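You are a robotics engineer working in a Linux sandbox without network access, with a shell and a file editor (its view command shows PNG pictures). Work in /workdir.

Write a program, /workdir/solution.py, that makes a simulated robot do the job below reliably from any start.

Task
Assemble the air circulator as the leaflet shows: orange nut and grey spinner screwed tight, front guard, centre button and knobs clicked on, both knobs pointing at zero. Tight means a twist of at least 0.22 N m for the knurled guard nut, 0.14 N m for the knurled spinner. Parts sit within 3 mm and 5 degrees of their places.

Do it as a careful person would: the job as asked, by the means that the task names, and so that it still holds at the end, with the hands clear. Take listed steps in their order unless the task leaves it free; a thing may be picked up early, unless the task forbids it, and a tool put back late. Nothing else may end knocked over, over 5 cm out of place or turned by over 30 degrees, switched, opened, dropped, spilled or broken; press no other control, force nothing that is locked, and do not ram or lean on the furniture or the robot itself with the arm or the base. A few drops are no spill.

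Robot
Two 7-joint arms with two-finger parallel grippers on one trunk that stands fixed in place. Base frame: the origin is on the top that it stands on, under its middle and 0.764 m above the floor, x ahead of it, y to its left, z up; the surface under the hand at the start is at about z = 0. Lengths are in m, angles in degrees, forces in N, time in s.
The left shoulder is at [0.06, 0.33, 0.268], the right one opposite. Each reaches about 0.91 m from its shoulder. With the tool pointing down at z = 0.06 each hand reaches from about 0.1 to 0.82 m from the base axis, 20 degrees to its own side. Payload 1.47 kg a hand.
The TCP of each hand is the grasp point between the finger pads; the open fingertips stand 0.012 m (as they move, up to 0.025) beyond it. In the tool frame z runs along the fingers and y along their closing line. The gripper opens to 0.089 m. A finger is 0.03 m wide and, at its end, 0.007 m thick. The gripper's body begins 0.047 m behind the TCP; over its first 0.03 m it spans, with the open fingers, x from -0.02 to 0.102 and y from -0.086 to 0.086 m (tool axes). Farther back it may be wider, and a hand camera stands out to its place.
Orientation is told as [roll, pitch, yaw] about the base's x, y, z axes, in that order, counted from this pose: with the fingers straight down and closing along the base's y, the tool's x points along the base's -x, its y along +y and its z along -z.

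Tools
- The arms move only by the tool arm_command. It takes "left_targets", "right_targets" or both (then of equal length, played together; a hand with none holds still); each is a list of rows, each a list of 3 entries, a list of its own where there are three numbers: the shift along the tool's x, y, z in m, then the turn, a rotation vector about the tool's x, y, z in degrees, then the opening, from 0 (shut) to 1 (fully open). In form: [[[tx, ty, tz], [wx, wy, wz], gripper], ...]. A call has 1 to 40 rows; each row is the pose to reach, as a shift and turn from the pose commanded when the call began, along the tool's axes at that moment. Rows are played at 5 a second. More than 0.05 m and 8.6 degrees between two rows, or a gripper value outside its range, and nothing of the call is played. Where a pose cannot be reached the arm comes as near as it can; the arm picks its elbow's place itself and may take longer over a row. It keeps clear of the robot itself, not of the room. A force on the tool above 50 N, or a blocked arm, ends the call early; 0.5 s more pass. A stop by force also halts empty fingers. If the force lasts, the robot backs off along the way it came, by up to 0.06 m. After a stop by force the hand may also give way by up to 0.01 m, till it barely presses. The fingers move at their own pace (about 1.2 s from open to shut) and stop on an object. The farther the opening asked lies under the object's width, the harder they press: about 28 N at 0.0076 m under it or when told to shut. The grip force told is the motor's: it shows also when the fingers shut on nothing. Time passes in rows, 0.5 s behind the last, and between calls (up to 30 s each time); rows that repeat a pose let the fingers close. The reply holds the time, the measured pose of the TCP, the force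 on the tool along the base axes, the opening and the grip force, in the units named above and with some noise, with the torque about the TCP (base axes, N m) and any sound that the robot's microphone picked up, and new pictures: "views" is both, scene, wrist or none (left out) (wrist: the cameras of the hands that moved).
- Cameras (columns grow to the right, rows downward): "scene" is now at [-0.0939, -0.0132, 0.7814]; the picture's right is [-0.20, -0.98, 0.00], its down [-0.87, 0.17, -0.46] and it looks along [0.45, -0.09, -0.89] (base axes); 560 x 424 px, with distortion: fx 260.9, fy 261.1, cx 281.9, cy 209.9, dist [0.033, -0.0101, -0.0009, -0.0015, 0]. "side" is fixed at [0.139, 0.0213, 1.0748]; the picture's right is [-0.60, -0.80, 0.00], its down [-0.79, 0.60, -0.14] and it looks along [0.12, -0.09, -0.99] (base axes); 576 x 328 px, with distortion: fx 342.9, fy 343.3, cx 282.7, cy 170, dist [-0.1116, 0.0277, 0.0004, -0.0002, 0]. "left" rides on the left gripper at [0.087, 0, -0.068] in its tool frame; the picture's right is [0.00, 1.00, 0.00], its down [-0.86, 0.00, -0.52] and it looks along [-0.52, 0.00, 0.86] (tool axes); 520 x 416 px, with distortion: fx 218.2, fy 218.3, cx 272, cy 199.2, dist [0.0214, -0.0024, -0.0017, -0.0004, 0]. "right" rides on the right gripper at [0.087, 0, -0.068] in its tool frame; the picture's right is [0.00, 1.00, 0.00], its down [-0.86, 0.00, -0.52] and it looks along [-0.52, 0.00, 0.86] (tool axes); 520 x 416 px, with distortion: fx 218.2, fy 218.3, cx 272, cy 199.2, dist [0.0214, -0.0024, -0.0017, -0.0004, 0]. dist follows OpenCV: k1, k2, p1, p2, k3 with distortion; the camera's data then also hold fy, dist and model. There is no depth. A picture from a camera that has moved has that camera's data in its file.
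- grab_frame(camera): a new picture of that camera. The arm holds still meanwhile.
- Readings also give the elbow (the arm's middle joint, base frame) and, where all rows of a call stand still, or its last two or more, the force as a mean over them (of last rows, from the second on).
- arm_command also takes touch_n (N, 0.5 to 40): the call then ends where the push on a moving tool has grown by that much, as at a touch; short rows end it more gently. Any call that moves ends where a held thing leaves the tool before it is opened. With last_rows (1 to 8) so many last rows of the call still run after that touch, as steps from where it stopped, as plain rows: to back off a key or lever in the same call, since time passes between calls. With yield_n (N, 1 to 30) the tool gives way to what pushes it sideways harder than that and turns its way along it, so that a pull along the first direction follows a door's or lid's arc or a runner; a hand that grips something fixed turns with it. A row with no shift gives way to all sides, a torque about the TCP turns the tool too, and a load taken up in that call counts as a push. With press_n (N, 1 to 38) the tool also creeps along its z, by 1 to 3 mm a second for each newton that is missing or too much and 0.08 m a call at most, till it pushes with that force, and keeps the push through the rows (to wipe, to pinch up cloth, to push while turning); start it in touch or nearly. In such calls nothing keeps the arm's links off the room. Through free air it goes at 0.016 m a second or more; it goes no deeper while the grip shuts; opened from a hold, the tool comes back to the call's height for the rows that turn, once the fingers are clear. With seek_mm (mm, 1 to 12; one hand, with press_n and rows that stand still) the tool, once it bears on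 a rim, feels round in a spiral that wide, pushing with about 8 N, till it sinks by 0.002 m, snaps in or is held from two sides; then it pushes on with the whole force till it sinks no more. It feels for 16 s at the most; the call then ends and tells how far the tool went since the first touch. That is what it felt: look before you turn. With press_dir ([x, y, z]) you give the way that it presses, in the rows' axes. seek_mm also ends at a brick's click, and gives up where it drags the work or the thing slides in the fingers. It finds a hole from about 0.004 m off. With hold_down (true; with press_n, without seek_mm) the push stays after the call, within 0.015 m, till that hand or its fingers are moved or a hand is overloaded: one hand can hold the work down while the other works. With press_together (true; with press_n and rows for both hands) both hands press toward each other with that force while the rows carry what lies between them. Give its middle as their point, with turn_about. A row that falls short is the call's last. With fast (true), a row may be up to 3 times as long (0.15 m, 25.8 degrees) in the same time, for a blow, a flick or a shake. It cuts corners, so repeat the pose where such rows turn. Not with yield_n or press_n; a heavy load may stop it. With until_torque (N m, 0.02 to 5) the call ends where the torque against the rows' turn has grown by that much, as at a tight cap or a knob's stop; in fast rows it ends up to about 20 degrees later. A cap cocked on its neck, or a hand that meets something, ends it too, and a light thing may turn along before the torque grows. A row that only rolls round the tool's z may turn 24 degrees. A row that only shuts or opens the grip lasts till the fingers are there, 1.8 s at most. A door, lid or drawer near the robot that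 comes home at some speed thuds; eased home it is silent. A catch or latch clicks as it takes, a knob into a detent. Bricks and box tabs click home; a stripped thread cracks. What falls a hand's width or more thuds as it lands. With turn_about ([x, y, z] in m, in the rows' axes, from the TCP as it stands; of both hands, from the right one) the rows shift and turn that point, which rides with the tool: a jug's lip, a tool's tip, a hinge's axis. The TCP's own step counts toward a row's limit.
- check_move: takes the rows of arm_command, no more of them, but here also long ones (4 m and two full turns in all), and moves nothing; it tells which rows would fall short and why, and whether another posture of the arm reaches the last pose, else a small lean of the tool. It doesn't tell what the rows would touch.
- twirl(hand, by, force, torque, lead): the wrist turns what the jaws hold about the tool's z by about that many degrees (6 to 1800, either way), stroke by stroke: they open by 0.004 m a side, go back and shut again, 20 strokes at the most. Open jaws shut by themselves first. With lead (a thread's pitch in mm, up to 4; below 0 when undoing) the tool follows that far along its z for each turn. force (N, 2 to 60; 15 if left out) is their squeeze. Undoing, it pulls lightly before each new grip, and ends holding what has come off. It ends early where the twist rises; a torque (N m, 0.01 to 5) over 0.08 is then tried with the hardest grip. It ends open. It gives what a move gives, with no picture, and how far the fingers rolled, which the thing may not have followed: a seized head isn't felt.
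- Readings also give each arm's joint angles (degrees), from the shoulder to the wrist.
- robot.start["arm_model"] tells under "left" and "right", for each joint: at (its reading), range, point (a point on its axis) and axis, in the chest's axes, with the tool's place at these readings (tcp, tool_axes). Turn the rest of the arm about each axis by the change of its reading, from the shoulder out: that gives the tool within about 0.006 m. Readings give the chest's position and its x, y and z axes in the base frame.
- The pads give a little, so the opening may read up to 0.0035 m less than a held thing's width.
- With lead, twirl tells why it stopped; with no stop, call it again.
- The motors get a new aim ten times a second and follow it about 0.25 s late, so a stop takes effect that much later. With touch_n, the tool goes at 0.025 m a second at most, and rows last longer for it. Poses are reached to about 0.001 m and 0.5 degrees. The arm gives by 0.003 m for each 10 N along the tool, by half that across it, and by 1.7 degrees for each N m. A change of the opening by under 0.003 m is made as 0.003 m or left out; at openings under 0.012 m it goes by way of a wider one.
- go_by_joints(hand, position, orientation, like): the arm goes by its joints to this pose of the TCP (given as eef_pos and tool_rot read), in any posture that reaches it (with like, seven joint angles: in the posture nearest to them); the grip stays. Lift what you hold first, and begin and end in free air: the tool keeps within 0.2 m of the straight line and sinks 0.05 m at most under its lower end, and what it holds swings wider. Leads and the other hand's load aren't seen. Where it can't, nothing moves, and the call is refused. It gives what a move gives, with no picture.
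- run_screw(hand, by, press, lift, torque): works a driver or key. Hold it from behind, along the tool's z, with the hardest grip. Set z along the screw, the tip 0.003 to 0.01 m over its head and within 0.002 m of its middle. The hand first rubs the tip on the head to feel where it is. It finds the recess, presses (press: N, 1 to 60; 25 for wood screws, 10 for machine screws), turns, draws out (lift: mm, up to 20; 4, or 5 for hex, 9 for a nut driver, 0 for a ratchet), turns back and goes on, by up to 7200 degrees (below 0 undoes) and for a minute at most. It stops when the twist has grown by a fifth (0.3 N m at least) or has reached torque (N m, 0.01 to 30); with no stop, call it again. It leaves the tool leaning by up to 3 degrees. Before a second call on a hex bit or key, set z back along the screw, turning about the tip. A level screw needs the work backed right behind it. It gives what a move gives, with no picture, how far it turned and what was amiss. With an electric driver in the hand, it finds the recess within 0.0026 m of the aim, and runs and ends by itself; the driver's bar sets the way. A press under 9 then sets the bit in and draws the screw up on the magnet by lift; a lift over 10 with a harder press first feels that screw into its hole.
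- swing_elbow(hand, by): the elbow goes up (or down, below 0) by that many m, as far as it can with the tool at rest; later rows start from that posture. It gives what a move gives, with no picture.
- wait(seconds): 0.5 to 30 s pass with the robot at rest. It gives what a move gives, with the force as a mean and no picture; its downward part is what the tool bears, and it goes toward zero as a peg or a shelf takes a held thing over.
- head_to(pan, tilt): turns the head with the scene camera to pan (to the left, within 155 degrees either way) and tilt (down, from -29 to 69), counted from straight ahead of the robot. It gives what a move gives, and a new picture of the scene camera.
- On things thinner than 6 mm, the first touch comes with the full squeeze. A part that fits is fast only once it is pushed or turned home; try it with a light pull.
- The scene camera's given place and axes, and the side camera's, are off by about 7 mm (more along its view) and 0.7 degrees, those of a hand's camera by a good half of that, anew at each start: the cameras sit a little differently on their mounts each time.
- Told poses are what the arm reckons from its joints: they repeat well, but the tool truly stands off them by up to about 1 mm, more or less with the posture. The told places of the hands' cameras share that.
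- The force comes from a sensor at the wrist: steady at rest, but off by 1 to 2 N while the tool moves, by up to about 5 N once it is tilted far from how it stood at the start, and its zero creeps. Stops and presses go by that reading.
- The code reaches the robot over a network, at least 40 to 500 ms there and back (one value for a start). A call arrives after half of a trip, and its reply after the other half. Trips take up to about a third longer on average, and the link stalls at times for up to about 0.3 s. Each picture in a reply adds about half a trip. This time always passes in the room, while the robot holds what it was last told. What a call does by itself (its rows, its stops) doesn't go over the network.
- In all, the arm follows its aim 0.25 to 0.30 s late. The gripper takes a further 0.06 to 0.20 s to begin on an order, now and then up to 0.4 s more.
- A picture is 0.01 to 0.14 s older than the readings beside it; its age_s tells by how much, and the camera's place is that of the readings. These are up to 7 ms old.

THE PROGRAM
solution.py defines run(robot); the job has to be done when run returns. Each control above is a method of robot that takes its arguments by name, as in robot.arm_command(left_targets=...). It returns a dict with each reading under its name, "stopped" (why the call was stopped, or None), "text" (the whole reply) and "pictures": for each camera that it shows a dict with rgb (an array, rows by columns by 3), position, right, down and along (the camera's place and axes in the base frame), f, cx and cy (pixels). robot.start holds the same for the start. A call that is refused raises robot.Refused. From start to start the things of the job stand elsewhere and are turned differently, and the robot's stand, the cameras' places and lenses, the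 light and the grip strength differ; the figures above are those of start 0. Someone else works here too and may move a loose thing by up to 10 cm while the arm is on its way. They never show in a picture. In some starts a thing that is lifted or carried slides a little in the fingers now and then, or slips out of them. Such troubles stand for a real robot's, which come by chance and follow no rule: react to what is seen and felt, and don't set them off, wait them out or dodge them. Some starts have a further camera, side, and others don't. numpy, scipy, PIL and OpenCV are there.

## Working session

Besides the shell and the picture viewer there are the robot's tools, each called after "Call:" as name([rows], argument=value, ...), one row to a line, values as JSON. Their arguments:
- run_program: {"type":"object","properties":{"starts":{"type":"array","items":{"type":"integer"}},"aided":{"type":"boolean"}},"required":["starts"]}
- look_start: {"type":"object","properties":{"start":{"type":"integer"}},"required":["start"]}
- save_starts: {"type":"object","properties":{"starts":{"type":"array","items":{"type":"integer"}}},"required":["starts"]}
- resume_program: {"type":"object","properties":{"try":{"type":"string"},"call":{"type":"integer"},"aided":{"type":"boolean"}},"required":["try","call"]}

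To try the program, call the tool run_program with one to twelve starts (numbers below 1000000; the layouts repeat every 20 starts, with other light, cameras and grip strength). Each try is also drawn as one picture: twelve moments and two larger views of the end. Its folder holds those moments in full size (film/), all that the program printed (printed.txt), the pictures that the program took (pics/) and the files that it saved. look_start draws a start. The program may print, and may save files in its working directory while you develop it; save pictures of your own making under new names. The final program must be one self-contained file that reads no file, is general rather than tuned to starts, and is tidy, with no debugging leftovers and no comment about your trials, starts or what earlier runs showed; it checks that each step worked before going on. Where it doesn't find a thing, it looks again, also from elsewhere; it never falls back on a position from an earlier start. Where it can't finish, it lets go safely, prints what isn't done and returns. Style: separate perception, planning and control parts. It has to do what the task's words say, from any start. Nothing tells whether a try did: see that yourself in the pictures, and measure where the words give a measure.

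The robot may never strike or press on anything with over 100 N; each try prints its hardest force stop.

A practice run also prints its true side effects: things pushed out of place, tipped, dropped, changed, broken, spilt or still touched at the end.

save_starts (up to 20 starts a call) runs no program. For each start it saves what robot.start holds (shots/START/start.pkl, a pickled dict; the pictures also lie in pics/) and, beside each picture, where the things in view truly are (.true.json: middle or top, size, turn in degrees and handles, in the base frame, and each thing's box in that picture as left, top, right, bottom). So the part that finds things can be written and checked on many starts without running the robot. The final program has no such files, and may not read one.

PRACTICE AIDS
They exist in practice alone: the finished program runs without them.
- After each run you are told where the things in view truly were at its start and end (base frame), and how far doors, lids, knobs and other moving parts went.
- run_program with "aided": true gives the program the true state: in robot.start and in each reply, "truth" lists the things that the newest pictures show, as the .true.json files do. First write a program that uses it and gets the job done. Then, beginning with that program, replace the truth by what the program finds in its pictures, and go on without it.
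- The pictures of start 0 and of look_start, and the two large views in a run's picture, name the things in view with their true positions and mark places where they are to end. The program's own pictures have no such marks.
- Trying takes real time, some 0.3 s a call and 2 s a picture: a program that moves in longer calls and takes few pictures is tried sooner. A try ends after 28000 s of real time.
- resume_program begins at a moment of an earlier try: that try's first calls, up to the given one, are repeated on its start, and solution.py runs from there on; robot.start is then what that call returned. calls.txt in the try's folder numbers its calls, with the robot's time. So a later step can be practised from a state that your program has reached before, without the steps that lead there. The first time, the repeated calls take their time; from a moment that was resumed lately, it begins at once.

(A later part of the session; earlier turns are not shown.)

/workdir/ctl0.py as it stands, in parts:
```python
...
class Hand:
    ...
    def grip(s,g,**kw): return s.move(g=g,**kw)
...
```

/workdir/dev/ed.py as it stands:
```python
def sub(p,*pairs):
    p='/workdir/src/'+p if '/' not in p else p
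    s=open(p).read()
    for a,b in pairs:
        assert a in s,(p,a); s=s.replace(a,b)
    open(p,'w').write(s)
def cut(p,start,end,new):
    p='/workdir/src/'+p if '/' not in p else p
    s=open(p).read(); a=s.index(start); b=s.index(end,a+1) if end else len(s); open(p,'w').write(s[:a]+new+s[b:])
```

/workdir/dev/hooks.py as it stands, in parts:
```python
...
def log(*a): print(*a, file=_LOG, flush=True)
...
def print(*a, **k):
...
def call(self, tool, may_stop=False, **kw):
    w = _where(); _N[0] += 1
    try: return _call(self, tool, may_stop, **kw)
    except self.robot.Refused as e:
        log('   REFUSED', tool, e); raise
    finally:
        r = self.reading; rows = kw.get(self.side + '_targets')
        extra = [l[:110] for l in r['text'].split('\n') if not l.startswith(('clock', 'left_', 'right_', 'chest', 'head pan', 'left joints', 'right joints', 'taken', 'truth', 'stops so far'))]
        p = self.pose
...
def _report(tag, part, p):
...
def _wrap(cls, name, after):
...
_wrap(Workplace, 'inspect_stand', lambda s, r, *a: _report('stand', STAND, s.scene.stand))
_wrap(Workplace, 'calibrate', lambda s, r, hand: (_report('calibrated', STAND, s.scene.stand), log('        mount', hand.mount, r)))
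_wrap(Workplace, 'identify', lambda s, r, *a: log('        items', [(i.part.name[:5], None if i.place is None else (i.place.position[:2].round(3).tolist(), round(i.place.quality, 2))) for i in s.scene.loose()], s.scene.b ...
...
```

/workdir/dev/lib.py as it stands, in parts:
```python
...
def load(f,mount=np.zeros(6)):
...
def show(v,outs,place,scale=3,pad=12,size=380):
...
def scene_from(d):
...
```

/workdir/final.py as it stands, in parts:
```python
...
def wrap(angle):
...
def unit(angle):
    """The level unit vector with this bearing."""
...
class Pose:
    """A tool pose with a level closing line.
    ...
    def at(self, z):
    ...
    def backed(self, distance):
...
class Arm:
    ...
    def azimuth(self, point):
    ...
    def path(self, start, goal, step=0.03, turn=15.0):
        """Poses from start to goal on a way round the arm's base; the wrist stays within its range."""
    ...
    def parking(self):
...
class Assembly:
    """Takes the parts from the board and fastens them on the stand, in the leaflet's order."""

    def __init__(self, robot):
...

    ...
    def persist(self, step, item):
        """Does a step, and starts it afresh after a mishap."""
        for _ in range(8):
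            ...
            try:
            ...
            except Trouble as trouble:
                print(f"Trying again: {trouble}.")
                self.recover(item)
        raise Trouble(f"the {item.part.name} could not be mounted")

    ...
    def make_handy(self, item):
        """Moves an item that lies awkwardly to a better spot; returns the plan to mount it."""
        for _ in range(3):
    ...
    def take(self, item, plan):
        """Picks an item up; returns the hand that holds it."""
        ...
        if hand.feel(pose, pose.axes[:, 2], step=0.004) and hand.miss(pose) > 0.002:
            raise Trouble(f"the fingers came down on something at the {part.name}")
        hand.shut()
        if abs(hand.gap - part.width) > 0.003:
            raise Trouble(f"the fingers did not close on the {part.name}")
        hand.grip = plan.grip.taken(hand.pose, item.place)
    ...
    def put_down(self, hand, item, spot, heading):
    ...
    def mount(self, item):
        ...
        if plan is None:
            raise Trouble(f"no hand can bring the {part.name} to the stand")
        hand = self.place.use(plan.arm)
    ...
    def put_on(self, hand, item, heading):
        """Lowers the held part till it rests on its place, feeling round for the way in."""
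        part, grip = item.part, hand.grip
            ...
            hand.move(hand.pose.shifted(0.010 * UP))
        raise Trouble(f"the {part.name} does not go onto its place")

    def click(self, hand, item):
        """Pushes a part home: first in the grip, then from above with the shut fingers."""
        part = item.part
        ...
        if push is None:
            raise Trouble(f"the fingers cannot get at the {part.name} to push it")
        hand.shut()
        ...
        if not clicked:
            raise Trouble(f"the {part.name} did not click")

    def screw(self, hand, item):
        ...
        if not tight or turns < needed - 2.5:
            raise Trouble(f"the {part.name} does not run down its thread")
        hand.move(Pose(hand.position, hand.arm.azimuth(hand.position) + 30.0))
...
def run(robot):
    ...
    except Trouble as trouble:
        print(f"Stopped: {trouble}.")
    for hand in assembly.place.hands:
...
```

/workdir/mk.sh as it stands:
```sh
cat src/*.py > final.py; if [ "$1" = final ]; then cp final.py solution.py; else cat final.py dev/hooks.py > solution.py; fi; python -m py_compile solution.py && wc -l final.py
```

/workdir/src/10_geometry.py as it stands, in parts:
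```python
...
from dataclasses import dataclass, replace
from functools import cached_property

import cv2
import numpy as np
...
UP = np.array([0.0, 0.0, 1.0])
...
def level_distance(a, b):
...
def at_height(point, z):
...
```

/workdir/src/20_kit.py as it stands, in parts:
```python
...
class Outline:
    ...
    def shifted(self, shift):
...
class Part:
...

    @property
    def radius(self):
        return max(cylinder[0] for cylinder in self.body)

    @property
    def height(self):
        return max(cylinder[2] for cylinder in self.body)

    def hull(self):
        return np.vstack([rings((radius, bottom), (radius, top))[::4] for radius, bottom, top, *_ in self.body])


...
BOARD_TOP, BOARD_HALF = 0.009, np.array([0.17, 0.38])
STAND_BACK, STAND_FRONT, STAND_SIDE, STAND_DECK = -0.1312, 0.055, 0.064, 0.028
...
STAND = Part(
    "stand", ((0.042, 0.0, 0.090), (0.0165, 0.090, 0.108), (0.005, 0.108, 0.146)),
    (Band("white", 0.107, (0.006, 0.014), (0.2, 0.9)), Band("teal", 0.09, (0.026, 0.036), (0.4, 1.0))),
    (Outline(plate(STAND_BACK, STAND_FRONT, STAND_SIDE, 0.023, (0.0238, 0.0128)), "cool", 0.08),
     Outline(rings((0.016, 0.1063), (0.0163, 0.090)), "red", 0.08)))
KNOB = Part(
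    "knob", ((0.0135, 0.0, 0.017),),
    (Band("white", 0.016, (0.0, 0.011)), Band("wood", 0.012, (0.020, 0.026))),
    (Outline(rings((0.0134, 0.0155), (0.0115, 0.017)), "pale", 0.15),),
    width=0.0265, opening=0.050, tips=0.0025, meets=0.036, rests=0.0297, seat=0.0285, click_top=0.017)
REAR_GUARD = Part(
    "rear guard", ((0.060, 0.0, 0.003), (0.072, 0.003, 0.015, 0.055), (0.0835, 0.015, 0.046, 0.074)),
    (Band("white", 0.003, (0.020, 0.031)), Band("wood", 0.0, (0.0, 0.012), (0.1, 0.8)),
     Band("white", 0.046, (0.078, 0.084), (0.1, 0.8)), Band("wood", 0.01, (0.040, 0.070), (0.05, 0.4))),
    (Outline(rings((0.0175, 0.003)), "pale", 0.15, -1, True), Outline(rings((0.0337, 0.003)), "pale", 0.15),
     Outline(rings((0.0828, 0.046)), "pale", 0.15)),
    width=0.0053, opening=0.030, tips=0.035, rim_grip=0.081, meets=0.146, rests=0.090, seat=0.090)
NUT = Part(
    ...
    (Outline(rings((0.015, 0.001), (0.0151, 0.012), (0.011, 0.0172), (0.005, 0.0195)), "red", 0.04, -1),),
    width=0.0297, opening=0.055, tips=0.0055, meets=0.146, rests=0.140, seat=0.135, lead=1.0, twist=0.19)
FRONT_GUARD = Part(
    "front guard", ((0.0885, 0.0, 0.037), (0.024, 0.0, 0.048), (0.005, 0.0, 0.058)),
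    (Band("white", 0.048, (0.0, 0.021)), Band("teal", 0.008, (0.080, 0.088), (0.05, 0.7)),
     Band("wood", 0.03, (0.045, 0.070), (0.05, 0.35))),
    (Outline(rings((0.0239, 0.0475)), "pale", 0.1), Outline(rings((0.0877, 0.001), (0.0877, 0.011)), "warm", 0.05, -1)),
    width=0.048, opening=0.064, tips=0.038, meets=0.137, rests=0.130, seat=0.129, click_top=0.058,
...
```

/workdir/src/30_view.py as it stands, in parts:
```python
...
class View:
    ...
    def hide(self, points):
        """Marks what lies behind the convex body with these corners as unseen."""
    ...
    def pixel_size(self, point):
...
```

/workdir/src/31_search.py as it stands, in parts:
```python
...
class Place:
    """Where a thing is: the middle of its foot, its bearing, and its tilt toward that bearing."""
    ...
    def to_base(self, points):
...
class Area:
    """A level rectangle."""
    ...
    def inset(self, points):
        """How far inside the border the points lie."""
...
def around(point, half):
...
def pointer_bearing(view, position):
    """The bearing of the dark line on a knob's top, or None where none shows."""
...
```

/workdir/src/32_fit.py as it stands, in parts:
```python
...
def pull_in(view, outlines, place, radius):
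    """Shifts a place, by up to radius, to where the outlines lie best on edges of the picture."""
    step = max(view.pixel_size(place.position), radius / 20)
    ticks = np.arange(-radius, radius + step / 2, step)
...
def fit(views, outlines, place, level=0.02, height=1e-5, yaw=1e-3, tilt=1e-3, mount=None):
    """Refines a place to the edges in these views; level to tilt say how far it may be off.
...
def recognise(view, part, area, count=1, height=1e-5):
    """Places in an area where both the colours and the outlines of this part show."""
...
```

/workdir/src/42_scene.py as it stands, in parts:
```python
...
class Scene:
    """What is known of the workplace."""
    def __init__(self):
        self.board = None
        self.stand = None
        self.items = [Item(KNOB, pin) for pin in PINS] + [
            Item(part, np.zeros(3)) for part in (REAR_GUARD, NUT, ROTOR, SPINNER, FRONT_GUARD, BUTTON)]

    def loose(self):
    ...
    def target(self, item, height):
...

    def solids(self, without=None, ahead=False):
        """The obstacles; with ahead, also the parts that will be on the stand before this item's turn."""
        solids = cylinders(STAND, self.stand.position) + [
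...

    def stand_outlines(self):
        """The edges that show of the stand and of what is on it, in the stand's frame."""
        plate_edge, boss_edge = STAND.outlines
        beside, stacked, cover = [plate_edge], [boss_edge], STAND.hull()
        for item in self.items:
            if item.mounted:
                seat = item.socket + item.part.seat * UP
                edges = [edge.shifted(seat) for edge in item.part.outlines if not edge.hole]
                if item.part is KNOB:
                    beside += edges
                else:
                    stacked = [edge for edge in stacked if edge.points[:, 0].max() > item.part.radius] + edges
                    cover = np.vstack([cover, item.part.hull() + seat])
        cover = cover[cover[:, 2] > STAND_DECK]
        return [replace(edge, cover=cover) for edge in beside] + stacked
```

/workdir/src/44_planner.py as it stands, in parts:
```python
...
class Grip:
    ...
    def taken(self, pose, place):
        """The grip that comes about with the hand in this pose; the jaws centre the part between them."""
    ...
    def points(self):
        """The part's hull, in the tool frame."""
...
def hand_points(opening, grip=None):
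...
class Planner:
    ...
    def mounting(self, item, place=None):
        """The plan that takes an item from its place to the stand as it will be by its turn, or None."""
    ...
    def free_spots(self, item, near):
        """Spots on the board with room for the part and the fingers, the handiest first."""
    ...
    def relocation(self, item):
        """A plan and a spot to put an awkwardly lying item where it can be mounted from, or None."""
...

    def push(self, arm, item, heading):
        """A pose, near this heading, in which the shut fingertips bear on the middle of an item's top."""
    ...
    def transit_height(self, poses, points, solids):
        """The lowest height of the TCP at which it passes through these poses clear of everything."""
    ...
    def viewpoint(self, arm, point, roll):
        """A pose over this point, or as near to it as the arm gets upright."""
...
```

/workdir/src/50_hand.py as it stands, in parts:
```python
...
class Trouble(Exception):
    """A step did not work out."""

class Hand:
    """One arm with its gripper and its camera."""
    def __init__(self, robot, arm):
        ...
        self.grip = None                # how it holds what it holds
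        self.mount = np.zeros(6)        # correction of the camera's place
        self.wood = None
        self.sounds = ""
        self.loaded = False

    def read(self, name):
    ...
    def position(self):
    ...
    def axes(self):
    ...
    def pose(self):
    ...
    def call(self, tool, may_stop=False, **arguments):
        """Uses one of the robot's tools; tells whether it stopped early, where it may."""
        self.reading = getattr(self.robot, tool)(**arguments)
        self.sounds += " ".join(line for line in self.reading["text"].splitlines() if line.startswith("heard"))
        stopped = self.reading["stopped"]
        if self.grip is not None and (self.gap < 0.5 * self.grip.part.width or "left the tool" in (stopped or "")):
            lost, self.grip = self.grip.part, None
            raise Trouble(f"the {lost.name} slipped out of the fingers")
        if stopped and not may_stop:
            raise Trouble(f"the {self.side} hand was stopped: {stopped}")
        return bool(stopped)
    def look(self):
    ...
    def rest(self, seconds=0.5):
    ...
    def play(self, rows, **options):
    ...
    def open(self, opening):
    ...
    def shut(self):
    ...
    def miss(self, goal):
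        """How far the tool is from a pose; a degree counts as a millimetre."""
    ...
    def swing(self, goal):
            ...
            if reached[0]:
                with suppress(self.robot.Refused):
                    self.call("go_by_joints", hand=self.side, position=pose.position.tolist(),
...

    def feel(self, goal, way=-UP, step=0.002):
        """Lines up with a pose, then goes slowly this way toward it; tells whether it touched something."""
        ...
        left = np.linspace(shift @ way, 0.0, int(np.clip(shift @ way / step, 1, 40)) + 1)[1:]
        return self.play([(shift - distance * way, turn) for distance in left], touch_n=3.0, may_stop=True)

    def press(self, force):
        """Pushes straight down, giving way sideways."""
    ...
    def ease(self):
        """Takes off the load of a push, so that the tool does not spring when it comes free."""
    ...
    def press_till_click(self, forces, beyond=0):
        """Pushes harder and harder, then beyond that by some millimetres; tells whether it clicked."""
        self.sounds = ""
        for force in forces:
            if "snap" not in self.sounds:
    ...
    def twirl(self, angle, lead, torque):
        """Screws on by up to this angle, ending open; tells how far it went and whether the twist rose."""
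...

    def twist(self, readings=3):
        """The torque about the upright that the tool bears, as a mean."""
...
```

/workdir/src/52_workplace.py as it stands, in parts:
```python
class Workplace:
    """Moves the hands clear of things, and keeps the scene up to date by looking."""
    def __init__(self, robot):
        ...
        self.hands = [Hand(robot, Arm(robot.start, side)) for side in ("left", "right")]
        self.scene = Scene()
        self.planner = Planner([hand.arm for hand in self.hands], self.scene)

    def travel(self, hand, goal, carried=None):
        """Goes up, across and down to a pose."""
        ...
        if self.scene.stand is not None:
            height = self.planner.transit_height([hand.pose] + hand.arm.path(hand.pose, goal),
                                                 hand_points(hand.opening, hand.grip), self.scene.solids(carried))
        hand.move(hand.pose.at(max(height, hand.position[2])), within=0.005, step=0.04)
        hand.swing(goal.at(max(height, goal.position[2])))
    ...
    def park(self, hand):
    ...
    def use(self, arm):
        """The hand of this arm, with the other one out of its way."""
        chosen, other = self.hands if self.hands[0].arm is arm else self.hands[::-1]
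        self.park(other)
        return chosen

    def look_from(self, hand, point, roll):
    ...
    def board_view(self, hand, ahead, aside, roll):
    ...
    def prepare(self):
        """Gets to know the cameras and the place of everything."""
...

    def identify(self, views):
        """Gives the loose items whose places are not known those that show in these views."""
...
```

```bash
cd /workdir && export OMP_NUM_THREADS=1 && python - <<'E'
exec(open('dev/ed.py').read())
sub('32_fit.py',('step = max(view.pixel_size(place.position), radius / 20)','step = max(view.pixel_size(place.position), radius / 70)'))
sub('20_kit.py',('width=0.0053, opening=0.030','width=0.0045, opening=0.030'),('twist=0.19','twist=0.20'))
cut('42_scene.py','    def solids(self','        """The obstacles','''    @property
    def deck(self):
        middle = np.array([(STAND_BACK + STAND_FRONT) / 2, 0.0, STAND_DECK])
        return Area(Place(self.stand.to_base(middle), self.stand.yaw), np.array([STAND_FRONT - middle[0], STAND_SIDE]))

    def ground(self, point):
        """The height of the surface under a point."""
        return max([0.0] + [area.place.position[2] for area in (self.board, self.deck) if area.inset(point) > 0.0])

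    def solids(self, without=None, ahead=False):
''')
cut('42_scene.py','    def stand_outlines','zzzz' if 0 else None,'''    def stand_outlines(self):
        """The edges that show of the stand and of what is on it, in the stand's frame."""
        plate_edge, boss_edge = STAND.outlines
        cover = STAND.hull()
        outlines = [replace(plate_edge, cover=cover[cover[:, 2] > STAND_DECK]), boss_edge]
        for item in self.items:
            if item.mounted:
                part = item.part
                if part is REAR_GUARD:
                    outlines = [boss_edge]
                elif part is not KNOB:
                    outlines = [edge for edge in outlines if edge.points[:, 0].max() > part.radius]
                outlines += [edge.shifted(item.socket + part.seat * UP) for edge in part.outlines if not edge.hole]
        return outlines

    @property
    def guarded(self):
        """Whether the rear guard is on, which hides the stand's foot."""
        return any(item.mounted and item.part is REAR_GUARD for item in self.items)
''')
sub('50_hand.py',('''class Hand:''','''class Refusal(Trouble):
    """The robot would not make a move."""


class Hand:'''),
('''        self.reading = getattr(self.robot, tool)(**arguments)
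''','''        try:
            self.reading = getattr(self.robot, tool)(**arguments)
        except self.robot.Refused as refused:
            raise Refusal(f"the {self.side} arm refused a move: {refused}") from refused
'''),
('''        stopped = self.reading["stopped"]
        if self.grip is not None and (self.gap < 0.5 * self.grip.part.width or "left the tool" in (stopped or "")):
            lost, self.grip = self.grip.part, None
            raise Trouble(f"the {lost.name} slipped out of the fingers")
        if stopped and not may_stop:
''','''        stopped = self.reading["stopped"] or ""
        emptied = "left the tool" in stopped
        if self.grip is not None and (emptied or self.gap < 0.2 * self.grip.part.width):
            self.lost, self.grip = self.grip, None
            raise Trouble(f"the {self.lost.part.name} slipped out of the fingers")
        if stopped and not emptied and not may_stop:
'''),
('''        self.mount = np.zeros(6) ''','''        self.lost = None                # how it held what has just slipped out
        self.mount = np.zeros(6) '''),
('with suppress(self.robot.Refused):','with suppress(Refusal):'),
('''        self.sounds = ""
        for force in forces:''','''        for force in forces:'''),
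('''    def feel(self, goal, way=-UP, step=0.002):''','''    def feel(self, goal, way=-UP, step=0.002, force=3.0):'''),
('touch_n=3.0','touch_n=force'))
cut('50_hand.py','    def twist(self',None,'''    def twist(self):
        """The torque about the upright that the tool bears: the mean of the last reading and a new one."""
        last = self.read("moment")[2]
        self.rest()
        return float(last + self.read("moment")[2]) / 2
''')
cut('52_workplace.py','    def identify(self',None,'''    def sighting(self, views, item, areas):
        """The best place in these areas at which the views show a part like this item and no other item."""
        scene, part = self.scene, item.part
        others = [scene.target(other, 0.0) if other.mounted else other.place.position for other in scene.items
                  if other.part is part and other is not item and other.place is not None]
        found = [place for view in views for area in areas for place in recognise(view, part, area, 2)
                 if place.position[2] > scene.ground(place.position) - 0.002
                 and all(level_distance(place.position, other) > part.radius for other in others)]
        best = max(found, key=lambda place: place.quality, default=None)
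        return best and replace(best, yaw=scene.board.place.yaw)

    def identify(self, views):
        """Gives the loose items whose places are not known those that show on the board in these views."""
        for item in self.scene.loose():
            item.place = item.place or self.sighting(views, item, [self.scene.board])

    def tour(self):
        """Views of the board from more and more sides."""
        for spot in ((0.05, 0.19, 0.0), (0.0, 0.27, 60.0), (0.0, 0.10, -60.0), (-0.04, 0.25, -70.0), (0.08, 0.08, 50.0)):
            for hand in sorted(self.hands, key=lambda hand: hand.miss(hand.arm.parking()), reverse=True):
                yield self.board_view(hand, *spot)

    def survey(self):
        """Looks on till every loose item is found."""
        views = self.tour()
        while unseen := [item for item in self.scene.loose() if item.place is None]:
            view = next(views, None)
            if view is None:
                raise Trouble(f"the {unseen[0].part.name} is nowhere to be seen")
            self.identify([view])

    def find(self, hand, item):
        """Looks for an item round where it was last, then all over the board."""
        scene, last = self.scene, item.place.position
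        areas = [scene.board, scene.deck, around(scene.target(item, item.part.rests), 0.006),
                 around(at_height(last, 0.0), 0.25)]
        near = (self.look_from(hand, at_height(last, min(last[2] + 0.2, 0.28)), roll) for roll in (0.0, 90.0, -90.0))
        for view in chain(near, self.tour()):
            place = self.sighting([view], item, areas)
            if place is not None:
                item.place = place
                return
        raise Trouble(f"the {item.part.name} is nowhere to be seen")

    def locate(self, hand, item):
        """Measures where a loose item is, from where the hand stands; None where it does not show."""
        view, part = hand.look(), item.part
        place = fit([view], part.outlines, pull_in(view, part.outlines, item.place, 0.006))
        if place.quality < 0.5:
            return self.sighting([view], item, [around(item.place.position, 0.13)])
        yaw = pointer_bearing(view, place.position) if part is KNOB else None
        return replace(place, yaw=item.place.yaw if yaw is None else yaw)

    def stand_in(self, view, radius):
        """The stand as this view shows it, no farther than radius from where it was."""
        scene, outlines = self.scene, self.scene.stand_outlines()
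        guess = pull_in(view, outlines, scene.stand, radius)
        if radius > 0.05 and not scene.guarded:
            guess = next(iter(recognise(view, STAND, around(scene.stand.position, radius))), guess)
        stand = fit([view], outlines, guess, yaw=1e-3 if scene.guarded else 3.0)
        return replace(stand, position=at_height(stand.position, BOARD_TOP), tilt=0.0)

    def inspect_stand(self, hand):
        """Measures where the stand is and that all on it sits right; returns the view that showed it."""
        above = at_height(self.scene.stand.position, 0.28)
        for view in chain([hand.look()], (self.look_from(hand, above, roll) for roll in (0.0, 90.0, -90.0))):
            for radius in (0.004, 0.12):
                stand = self.stand_in(view, radius)
                if stand.quality > 0.42:
                    self.scene.stand = stand
                    return view
        raise Trouble("the motor stand does not show as it should")
''')
sub('10_geometry.py',('from functools import cached_property\n','from functools import cached_property\nfrom itertools import chain\n'))
E
cat > src/60_job.py <<'E'


# ---------------------------------------------------------------------------------------------
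# The job
# ---------------------------------------------------------------------------------------------

class Moved(Trouble):
    """A part is not where the plan had it, but its new place is known."""


class Assembly:
    """Takes the parts from the board and fastens them on the stand, in the leaflet's order."""

    def __init__(self, robot):
        self.place = Workplace(robot)
        self.scene, self.planner = self.place.scene, self.place.planner

    def run(self):
        self.place.prepare()
        for index, item in enumerate(self.scene.items):
            if item.part is REAR_GUARD:
                for later in self.scene.items[index + 1:]:
                    self.persist(self.make_handy, later)
            self.persist(self.mount, item)

    def withdraw(self):
        """Sets down what is held, and takes the hands away."""
        for hand in self.place.hands:
            with suppress(Trouble):
                self.free(hand)
            with suppress(Trouble):
                self.place.park(hand)

    def persist(self, step, item):
        """Does a step, and starts it afresh after a mishap."""
        mishap = False
        for _ in range(10):
            try:
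                if mishap:
                    self.recover(item)
                    mishap = False
                return step(item)
            except Trouble as trouble:
                print(f"Trying again: {trouble}.")
                mishap = mishap or not isinstance(trouble, Moved)
        raise Trouble(f"the {item.part.name} could not be mounted")

    def recover(self, item):
        """Gets the working hand free, and finds out how the stand and the item stand now."""
        hand = self.place.working
        self.free(hand)
        self.place.travel(hand, self.planner.viewpoint(hand.arm, at_height(self.scene.stand.position, 0.24), 0.0))
        self.place.inspect_stand(hand)
        self.place.find(hand, item)

    def free(self, hand):
        """Leaves the hand empty and in free air, whatever it was doing."""
        item, self.in_hand = self.in_hand, None
        if hand.lost is not None:
            item.place, hand.lost = hand.lost.place(hand.pose), None
        hand.ease()
        if hand.grip is None:
            hand.open(max(hand.gap + 0.008, hand.opening))
            hand.move(hand.pose.shifted(0.03 * UP), step=0.015)

    def make_handy(self, item):
        """Moves an item that lies awkwardly to a better spot; returns the plan to mount it."""
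        for _ in range(3):
            plan = self.planner.mounting(item)
            if plan is not None and plan.cost < 2.5:
                break
            option = self.planner.relocation(item)
            if option is None or plan is not None and option[0] > plan.cost - 0.7:
                break
            _, move, spot = option
            self.put_down(self.take(item, move), item, spot, move.put_heading)
        return plan
E
echo
```

```text
(no output)
```

```bash
cd /workdir && export OMP_NUM_THREADS=1 && cat > src/60_job.py <<'E'


# ---------------------------------------------------------------------------------------------
# The job
# ---------------------------------------------------------------------------------------------

class Moved(Trouble):
    """A part is not where the plan had it, but its new place is known."""


class Assembly:
    """Takes the parts from the board and fastens them on the stand, in the leaflet's order."""

    def __init__(self, robot):
        self.place = Workplace(robot)
        self.scene, self.planner = self.place.scene, self.place.planner

    def run(self):
        self.place.prepare()
        for index, item in enumerate(self.scene.items):
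            if item.part is REAR_GUARD:
                for later in self.scene.items[index + 1:]:
                    self.persist(self.make_handy, later)
            self.persist(self.mount, item)

    def withdraw(self):
        """Sets down what is held, and takes the hands away."""
        with suppress(Trouble):
            self.free(self.place.working)
        for hand in self.place.hands:
            with suppress(Trouble):
                self.place.park(hand)

    def persist(self, step, item):
        """Does a step, and starts it afresh after a mishap."""
        mishap = None
        for _ in range(10):
            try:
                if mishap is not None:
                    self.recover(item, mishap)
                    mishap = None
                return step(item)
            except Trouble as trouble:
                print(f"Trying again: {trouble}.")
                if mishap is None and not isinstance(trouble, Moved):
                    mishap = self.place.working.position
        raise Trouble(f"the {item.part.name} could not be mounted")

    def recover(self, item, mishap):
        """Gets the hand free after a mishap at this point, and finds out how things stand now."""
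        hand = self.place.working
        held = hand.grip is not None
        self.free(hand)
        self.place.look_at_stand(hand)
        if not held:
            self.place.find(hand, item, mishap)

    def free(self, hand):
        """Leaves the hand empty and in free air, whatever it was doing."""
        hand.ease()
        if hand.grip is not None:
            item = self.scene.held
            self.put_down(hand, item, *self.planner.setting_down(hand.arm, hand.grip, item))
        elif not hand.opening:
            hand.open(hand.gap + 0.012)

    def make_handy(self, item):
        """Moves an item that lies awkwardly to a better spot; returns the plan to mount it."""
        for _ in range(3):
            plan = self.planner.mounting(item)
            if plan is not None and plan.cost < 2.5:
                break
            option = self.planner.relocation(item)
            if option is None or plan is not None and option[0] > plan.cost - 0.7:
                break
            _, move, spot = option
            hand = self.grasp(item, move)
            if self.lift(hand, item):
                self.put_down(hand, item, spot, move.put_heading)
        return plan

    def grasp(self, item, plan):
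        """Closes a hand on an item; returns that hand."""
        hand, part, planned = self.place.use(plan.arm), item.part, item.place
        hand.open(part.opening)
        self.place.travel(hand, plan.grip.pose(planned.position, plan.pick_heading).backed(0.10))
        for looks in range(1, 7):
            before, item.place = item.place, self.place.locate(hand, item)
            if (level_distance(item.place.position, planned.position) > 0.008
                    or abs(wrap(item.place.yaw - planned.yaw)) > 12.0):
                raise Moved(f"the {part.name} has moved")
            pose = plan.grip.pose(item.place.position, plan.pick_heading)
            if looks > 1 and level_distance(item.place.position, before.position) < 0.0015:
                break
            hand.move(pose.backed(0.035))
        if hand.feel(pose, pose.axes[:, 2], step=0.004) and hand.miss(pose) > 0.002:
            raise Trouble(f"the fingers came down on something at the {part.name}")
        hand.shut()
        if not max(0.001, part.width - 0.004) < hand.gap < part.width + 0.004:
            raise Trouble(f"the fingers did not close on the {part.name}")
        hand.grip, self.scene.held = plan.grip.taken(hand.pose, item.place), item
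        hand.look()
        return hand

    def lift(self, hand, item):
        """Takes the grasped item up, unless it turns out to be fast on its place."""
        part, rise = item.part, 0.012
        if level_distance(item.place.position, self.scene.target(item, 0.0)) < 0.008:
            if hand.feel(hand.pose.shifted(0.006 * UP), UP, force=4.0) and part.click_top:
                item.mounted = True
                self.let_go(hand, part)
                return False
            rise += part.meets - part.rests
        hand.move(hand.pose.shifted(rise * UP))
        hand.move(hand.pose.backed(0.06))
        hand.look()
        return True

    def let_go(self, hand, part):
        hand.ease()
        hand.open(part.width + 0.016)
        hand.move(hand.pose.shifted(0.04 * UP), step=0.015)

    def put_down(self, hand, item, spot, heading):
        pose = hand.grip.pose(spot, heading)
        self.place.travel(hand, pose.shifted(0.015 * UP))
        hand.look()
        hand.feel(pose.shifted(-0.003 * UP))
        place = hand.grip.place(hand.pose)
        item.place = replace(place, position=at_height(place.position, spot[2]))
        self.let_go(hand, item.part)

    def mount(self, item):
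        part, plan = item.part, self.make_handy(item)
        if plan is None:
            raise Trouble(f"no hand can bring the {part.name} to the stand")
        hand = self.place.use(plan.arm)
        self.place.travel(hand, plan.grip.pose(self.scene.target(item, max(part.meets + 0.04, 0.16)), plan.put_heading))
        self.place.inspect_stand(hand)
        self.grasp(item, plan)
        if not self.lift(hand, item):
            return
        heading = self.scene.stand.yaw - hand.grip.turn if part is KNOB else plan.put_heading
        self.place.travel(hand, hand.grip.pose(self.scene.target(item, part.meets + 0.014), heading))
        if part in (KNOB, FRONT_GUARD):
            hand.look()
        else:
            self.place.inspect_stand(hand)
        self.put_on(hand, item, heading)
        if part.lead:
            self.screw(hand, item)
        elif part.click_top:
            self.click(hand, item)
        else:
            self.let_go(hand, part)
        hand.move(hand.pose.at(max(hand.position[2], 0.2)))
        if not part.lead and not part.click_top and not self.place.shows_seated(hand, item):
            raise Trouble(f"the {part.name} is not on its place")
        item.mounted = True
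        with suppress(Trouble):
            self.place.inspect_stand(hand)

    def put_on(self, hand, item, heading):
        """Lowers the held part till it rests on its place, feeling round for the way in."""
        part, grip = item.part, hand.grip

        def height():
            return grip.place(hand.pose).position[2] - self.scene.stand.position[2]

        hand.sounds = ""
        offsets = [np.zeros(3)] + [radius * unit(angle) for radius, count in ((0.002, 6), (0.004, 10))
                                   for angle in np.arange(count) * 360.0 / count]
        for offset in offsets:
            goal = grip.pose(self.scene.target(item, part.rests - 0.006) + offset, heading)
            hand.move(goal.at(hand.position[2] - 0.005))
            if not hand.feel(goal):
                raise Trouble(f"the {part.name} met nothing where its place should be")
            if height() < part.rests + 0.0025 and not part.lead:
                return
            for _ in range(4):
                before = height()
                hand.press(3.0 if part.rim_grip else 7.0)
                if height() < part.rests + 0.0025:
                    return
                if before - height() < 0.0004:
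                    break
            hand.ease()
            if height() < part.rests + 0.0025:
                return
            hand.move(hand.pose.shifted(0.010 * UP))
        raise Trouble(f"the {part.name} does not go onto its place")

    def click(self, hand, item):
        """Pushes a part home: first in the grip, then from above with the shut fingers."""
        part = item.part
        clicked = hand.press_till_click(np.arange(10.0, part.grip_push + 1.0, 7.0))
        self.let_go(hand, part)
        if clicked:
            return
        push = self.planner.push(hand.arm, item, hand.pose.heading)
        if push is None:
            raise Trouble(f"the fingers cannot get at the {part.name} to push it")
        hand.shut()
        self.place.travel(hand, push.shifted(0.010 * UP))
        hand.feel(push.shifted(-0.005 * UP))
        clicked = hand.press_till_click((17.0, 24.0, 31.0, 38.0), beyond=3)
        hand.move(hand.pose.shifted(0.03 * UP))
        if not clicked:
            raise Trouble(f"the {part.name} did not click")

    def screw(self, hand, item):
        """Runs a nut down its thread and tightens it; one that binds on the way is undone."""
        part, turns = item.part, 0.0
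        needed = 1000.0 * (part.rests - part.seat) / part.lead
        hand.press(7.0)
        hand.ease()
        top = hand.position[2]
        for _ in range(int(needed) + 5):
            rolled, tight = hand.twirl(360.0, part.lead, 0.07)
            turns += rolled / 360.0
            hand.move(Pose(at_height(hand.position, top - 0.001 * part.lead * min(turns, needed - 1.0)),
                           hand.pose.heading), within=0.001)
            if tight:
                break
        if tight and turns < needed - 2.5:
            hand.twirl(-360.0 * (turns + 0.5), -part.lead, part.twist)
        if not tight or turns < needed - 2.5:
            raise Trouble(f"the {part.name} does not run down its thread")
        if not any(self.tighten(hand, part) for _ in range(3)):
            print(f"The {part.name} may not be tight: the fingers slip on it.")
        hand.move(hand.pose.shifted(0.04 * UP), step=0.015)

    def tighten(self, hand, part):
        """Turns a nut on in small steps till the wrist feels its twist; the push keeps the stand still."""
        hand.move(Pose(hand.position, hand.arm.azimuth(hand.position) + 30.0))
        zero = hand.twist()
        hand.shut()
        hand.press(6.0)
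        tight = False
        for _ in range(40):
            hand.play([(np.zeros(3), np.array([0.0, 0.0, 2.0]))] * 2)
            if tight := hand.twist() - zero > part.twist:
                break
        hand.ease()
        hand.open(part.width + 0.016)
        return tight


def run(robot):
    assembly = Assembly(robot)
    try:
        assembly.run()
    except Trouble as trouble:
        print(f"Stopped: {trouble}.")
    assembly.withdraw()
    missing = [item.part.name for item in assembly.scene.loose()]
    print(f"Not mounted: {', '.join(missing)}." if missing else "The air circulator is assembled.")
E
python - <<'E'
exec(open('dev/ed.py').read())
sub('50_hand.py',('''        self.lost = None                # how it held what has just slipped out
''',''),('''            self.lost, self.grip = self.grip, None
            raise Trouble(f"the {self.lost.part.name} slipped''','''            lost, self.grip = self.grip.part, None
            raise Trouble(f"the {lost.name} slipped'''))
sub('42_scene.py',('''        self.stand = None
''','''        self.stand = None
        self.held = None    # the item that was grasped last
'''))
sub('44_planner.py',('''    def push(self, arm''','''    def setting_down(self, arm, grip, item):
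        """A free spot on the board for a held item, and the hand's heading there."""
        solids, options = self.scene.solids(item), []
        for spot in self.free_spots(item, item.place.position) + self.free_spots(item, arm.base + 0.3 * unit(0.0)):
            costs = self.costs(arm, [grip.pose(spot, h) for h in self.HEADINGS], item.part.width + 0.016, solids, False)
            options.append((costs.min(), spot, self.HEADINGS[costs.argmin()]))
            if costs.min() < 1.0:
                break
        return min(options, key=lambda option: option[0])[1:]

    def push(self, arm'''))
sub('52_workplace.py',('''        self.scene = Scene()
''','''        self.working = self.hands[0]
        self.scene = Scene()
'''),('def travel(self, hand, goal, carried=None):','def travel(self, hand, goal):'),
('''            height = self.planner.transit_height([hand.pose] + hand.arm.path(hand.pose, goal),
                                                 hand_points(hand.opening, hand.grip), self.scene.solids(carried))
''','''            solids = self.scene.solids(self.scene.held if hand.grip else None)
            height = self.planner.transit_height([hand.pose] + hand.arm.path(hand.pose, goal),
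                                                 hand_points(max(hand.opening, hand.gap), hand.grip), solids)
'''),
('''        self.park(other)
        return chosen''','''        self.park(other)
        self.working = chosen
        return chosen'''),
('''    def find(self, hand, item):
        """Looks for an item round where it was last, then all over the board."""
        scene, last = self.scene, item.place.position
''','''    def find(self, hand, item, last):
        """Looks for an item round the point where it was last, then all over the board."""
        scene = self.scene
'''),
('at_height(last, min(last[2] + 0.2, 0.28))','at_height(last, np.clip(last[2] + 0.1, 0.2, 0.28))'),
('''        """Measures where a loose item is, from where the hand stands; None where it does not show."""''','''        """Measures where a loose item is, from where the hand stands."""'''),
('''            return self.sighting([view], item, [around(item.place.position, 0.13)])
''','''            place = self.sighting([view], item, [around(item.place.position, 0.13)])
            if place is None or self.scene.ground(place.position) != self.scene.ground(item.place.position):
                raise Trouble(f"the {part.name} is not where it was")
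'''))
cut('52_workplace.py','    def inspect_stand',None,'''    def inspect_stand(self, hand):
        """Measures where the stand is, and so that all on it sits right: from where the hand is, or from above."""
        above = at_height(self.scene.stand.position, 0.28)
        for view in chain([hand.look()], (self.look_from(hand, above, roll) for roll in (0.0, 90.0, -90.0))):
            if hand.grip is not None:
                view.hide(hand.position + hand.grip.points() @ hand.axes.T)
            for radius in (0.004, 0.12):
                stand = self.stand_in(view, radius)
                if stand.quality > 0.42:
                    self.scene.stand = stand
                    return
        raise Trouble("the motor stand does not show as it should")

    def look_at_stand(self, hand):
        self.travel(hand, self.planner.viewpoint(hand.arm, at_height(self.scene.stand.position, 0.25), 0.0))
        self.inspect_stand(hand)

    def shows_seated(self, hand, item):
        """Whether the item's outlines show on its seat."""
        view, seat = hand.look(), Place(self.scene.target(item, item.part.seat))
        outlines = [outline for outline in item.part.outlines if not outline.hole]
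        return fit([view], outlines, pull_in(view, outlines, seat, 0.003)).quality > 0.4
''')
sub('dev/hooks.py',("'take', ","'grasp', 'lift', 'find', 'free', 'shows_seated', 'look_at_stand', "),("except self.robot.Refused as e:","except Refusal as e:"),
("_wrap(Workplace, 'calibrate'","_wrap(Workplace, 'find', lambda s, r, hand, item, *a: _report('found', item.part, item.place))\n_wrap(Workplace, 'shows_seated', lambda s, r, *a: log('        seated', r))\n_wrap(Workplace, 'calibrate'"))
E
cat > /tmp/t.py <<'E'
exec(open('dev/lib.py').read())
for pat,i in (('rear',2),('rotor',4)):
  for f in sorted(glob.glob(f'runs/030*/*_{pat}_inspect_stand.pkl')):
    d=pickle.load(open(f,'rb')); v=load(f,d['mount']); sc=scene_from(d); it=sc.items[i]
    outs=[o for o in it.part.outlines if not o.hole]; print(f,it.mounted,fit([v],outs,pull_in(v,outs,Place(sc.target(it,it.part.seat)),0.003)).quality)
E
python /tmp/t.py; sh mk.sh
```

```text
runs/030_start30/058_rear_inspect_stand.pkl False 0.0797872340425532
runs/030_start30/064_rear_inspect_stand.pkl True 0.6174863387978142
runs/030_start41/033_rear_inspect_stand.pkl False 0.09644670050761421
runs/030_start41/039_rear_inspect_stand.pkl True 0.8602150537634409
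runs/030_start46/033_rear_inspect_stand.pkl False 0.19170984455958548
runs/030_start46/039_rear_inspect_stand.pkl True 0.7413793103448276
runs/030_start30/072_rotor_inspect_stand.pkl False 0.22641509433962265
runs/030_start30/078_rotor_inspect_stand.pkl True 0.703125
runs/030_start41/047_rotor_inspect_stand.pkl False 0.2711864406779661
runs/030_start41/053_rotor_inspect_stand.pkl True 0.5571428571428572
runs/030_start46/047_rotor_inspect_stand.pkl False 0.23636363636363636
runs/030_start46/053_rotor_inspect_stand.pkl True 0.7301587301587301
1503 final.py
```

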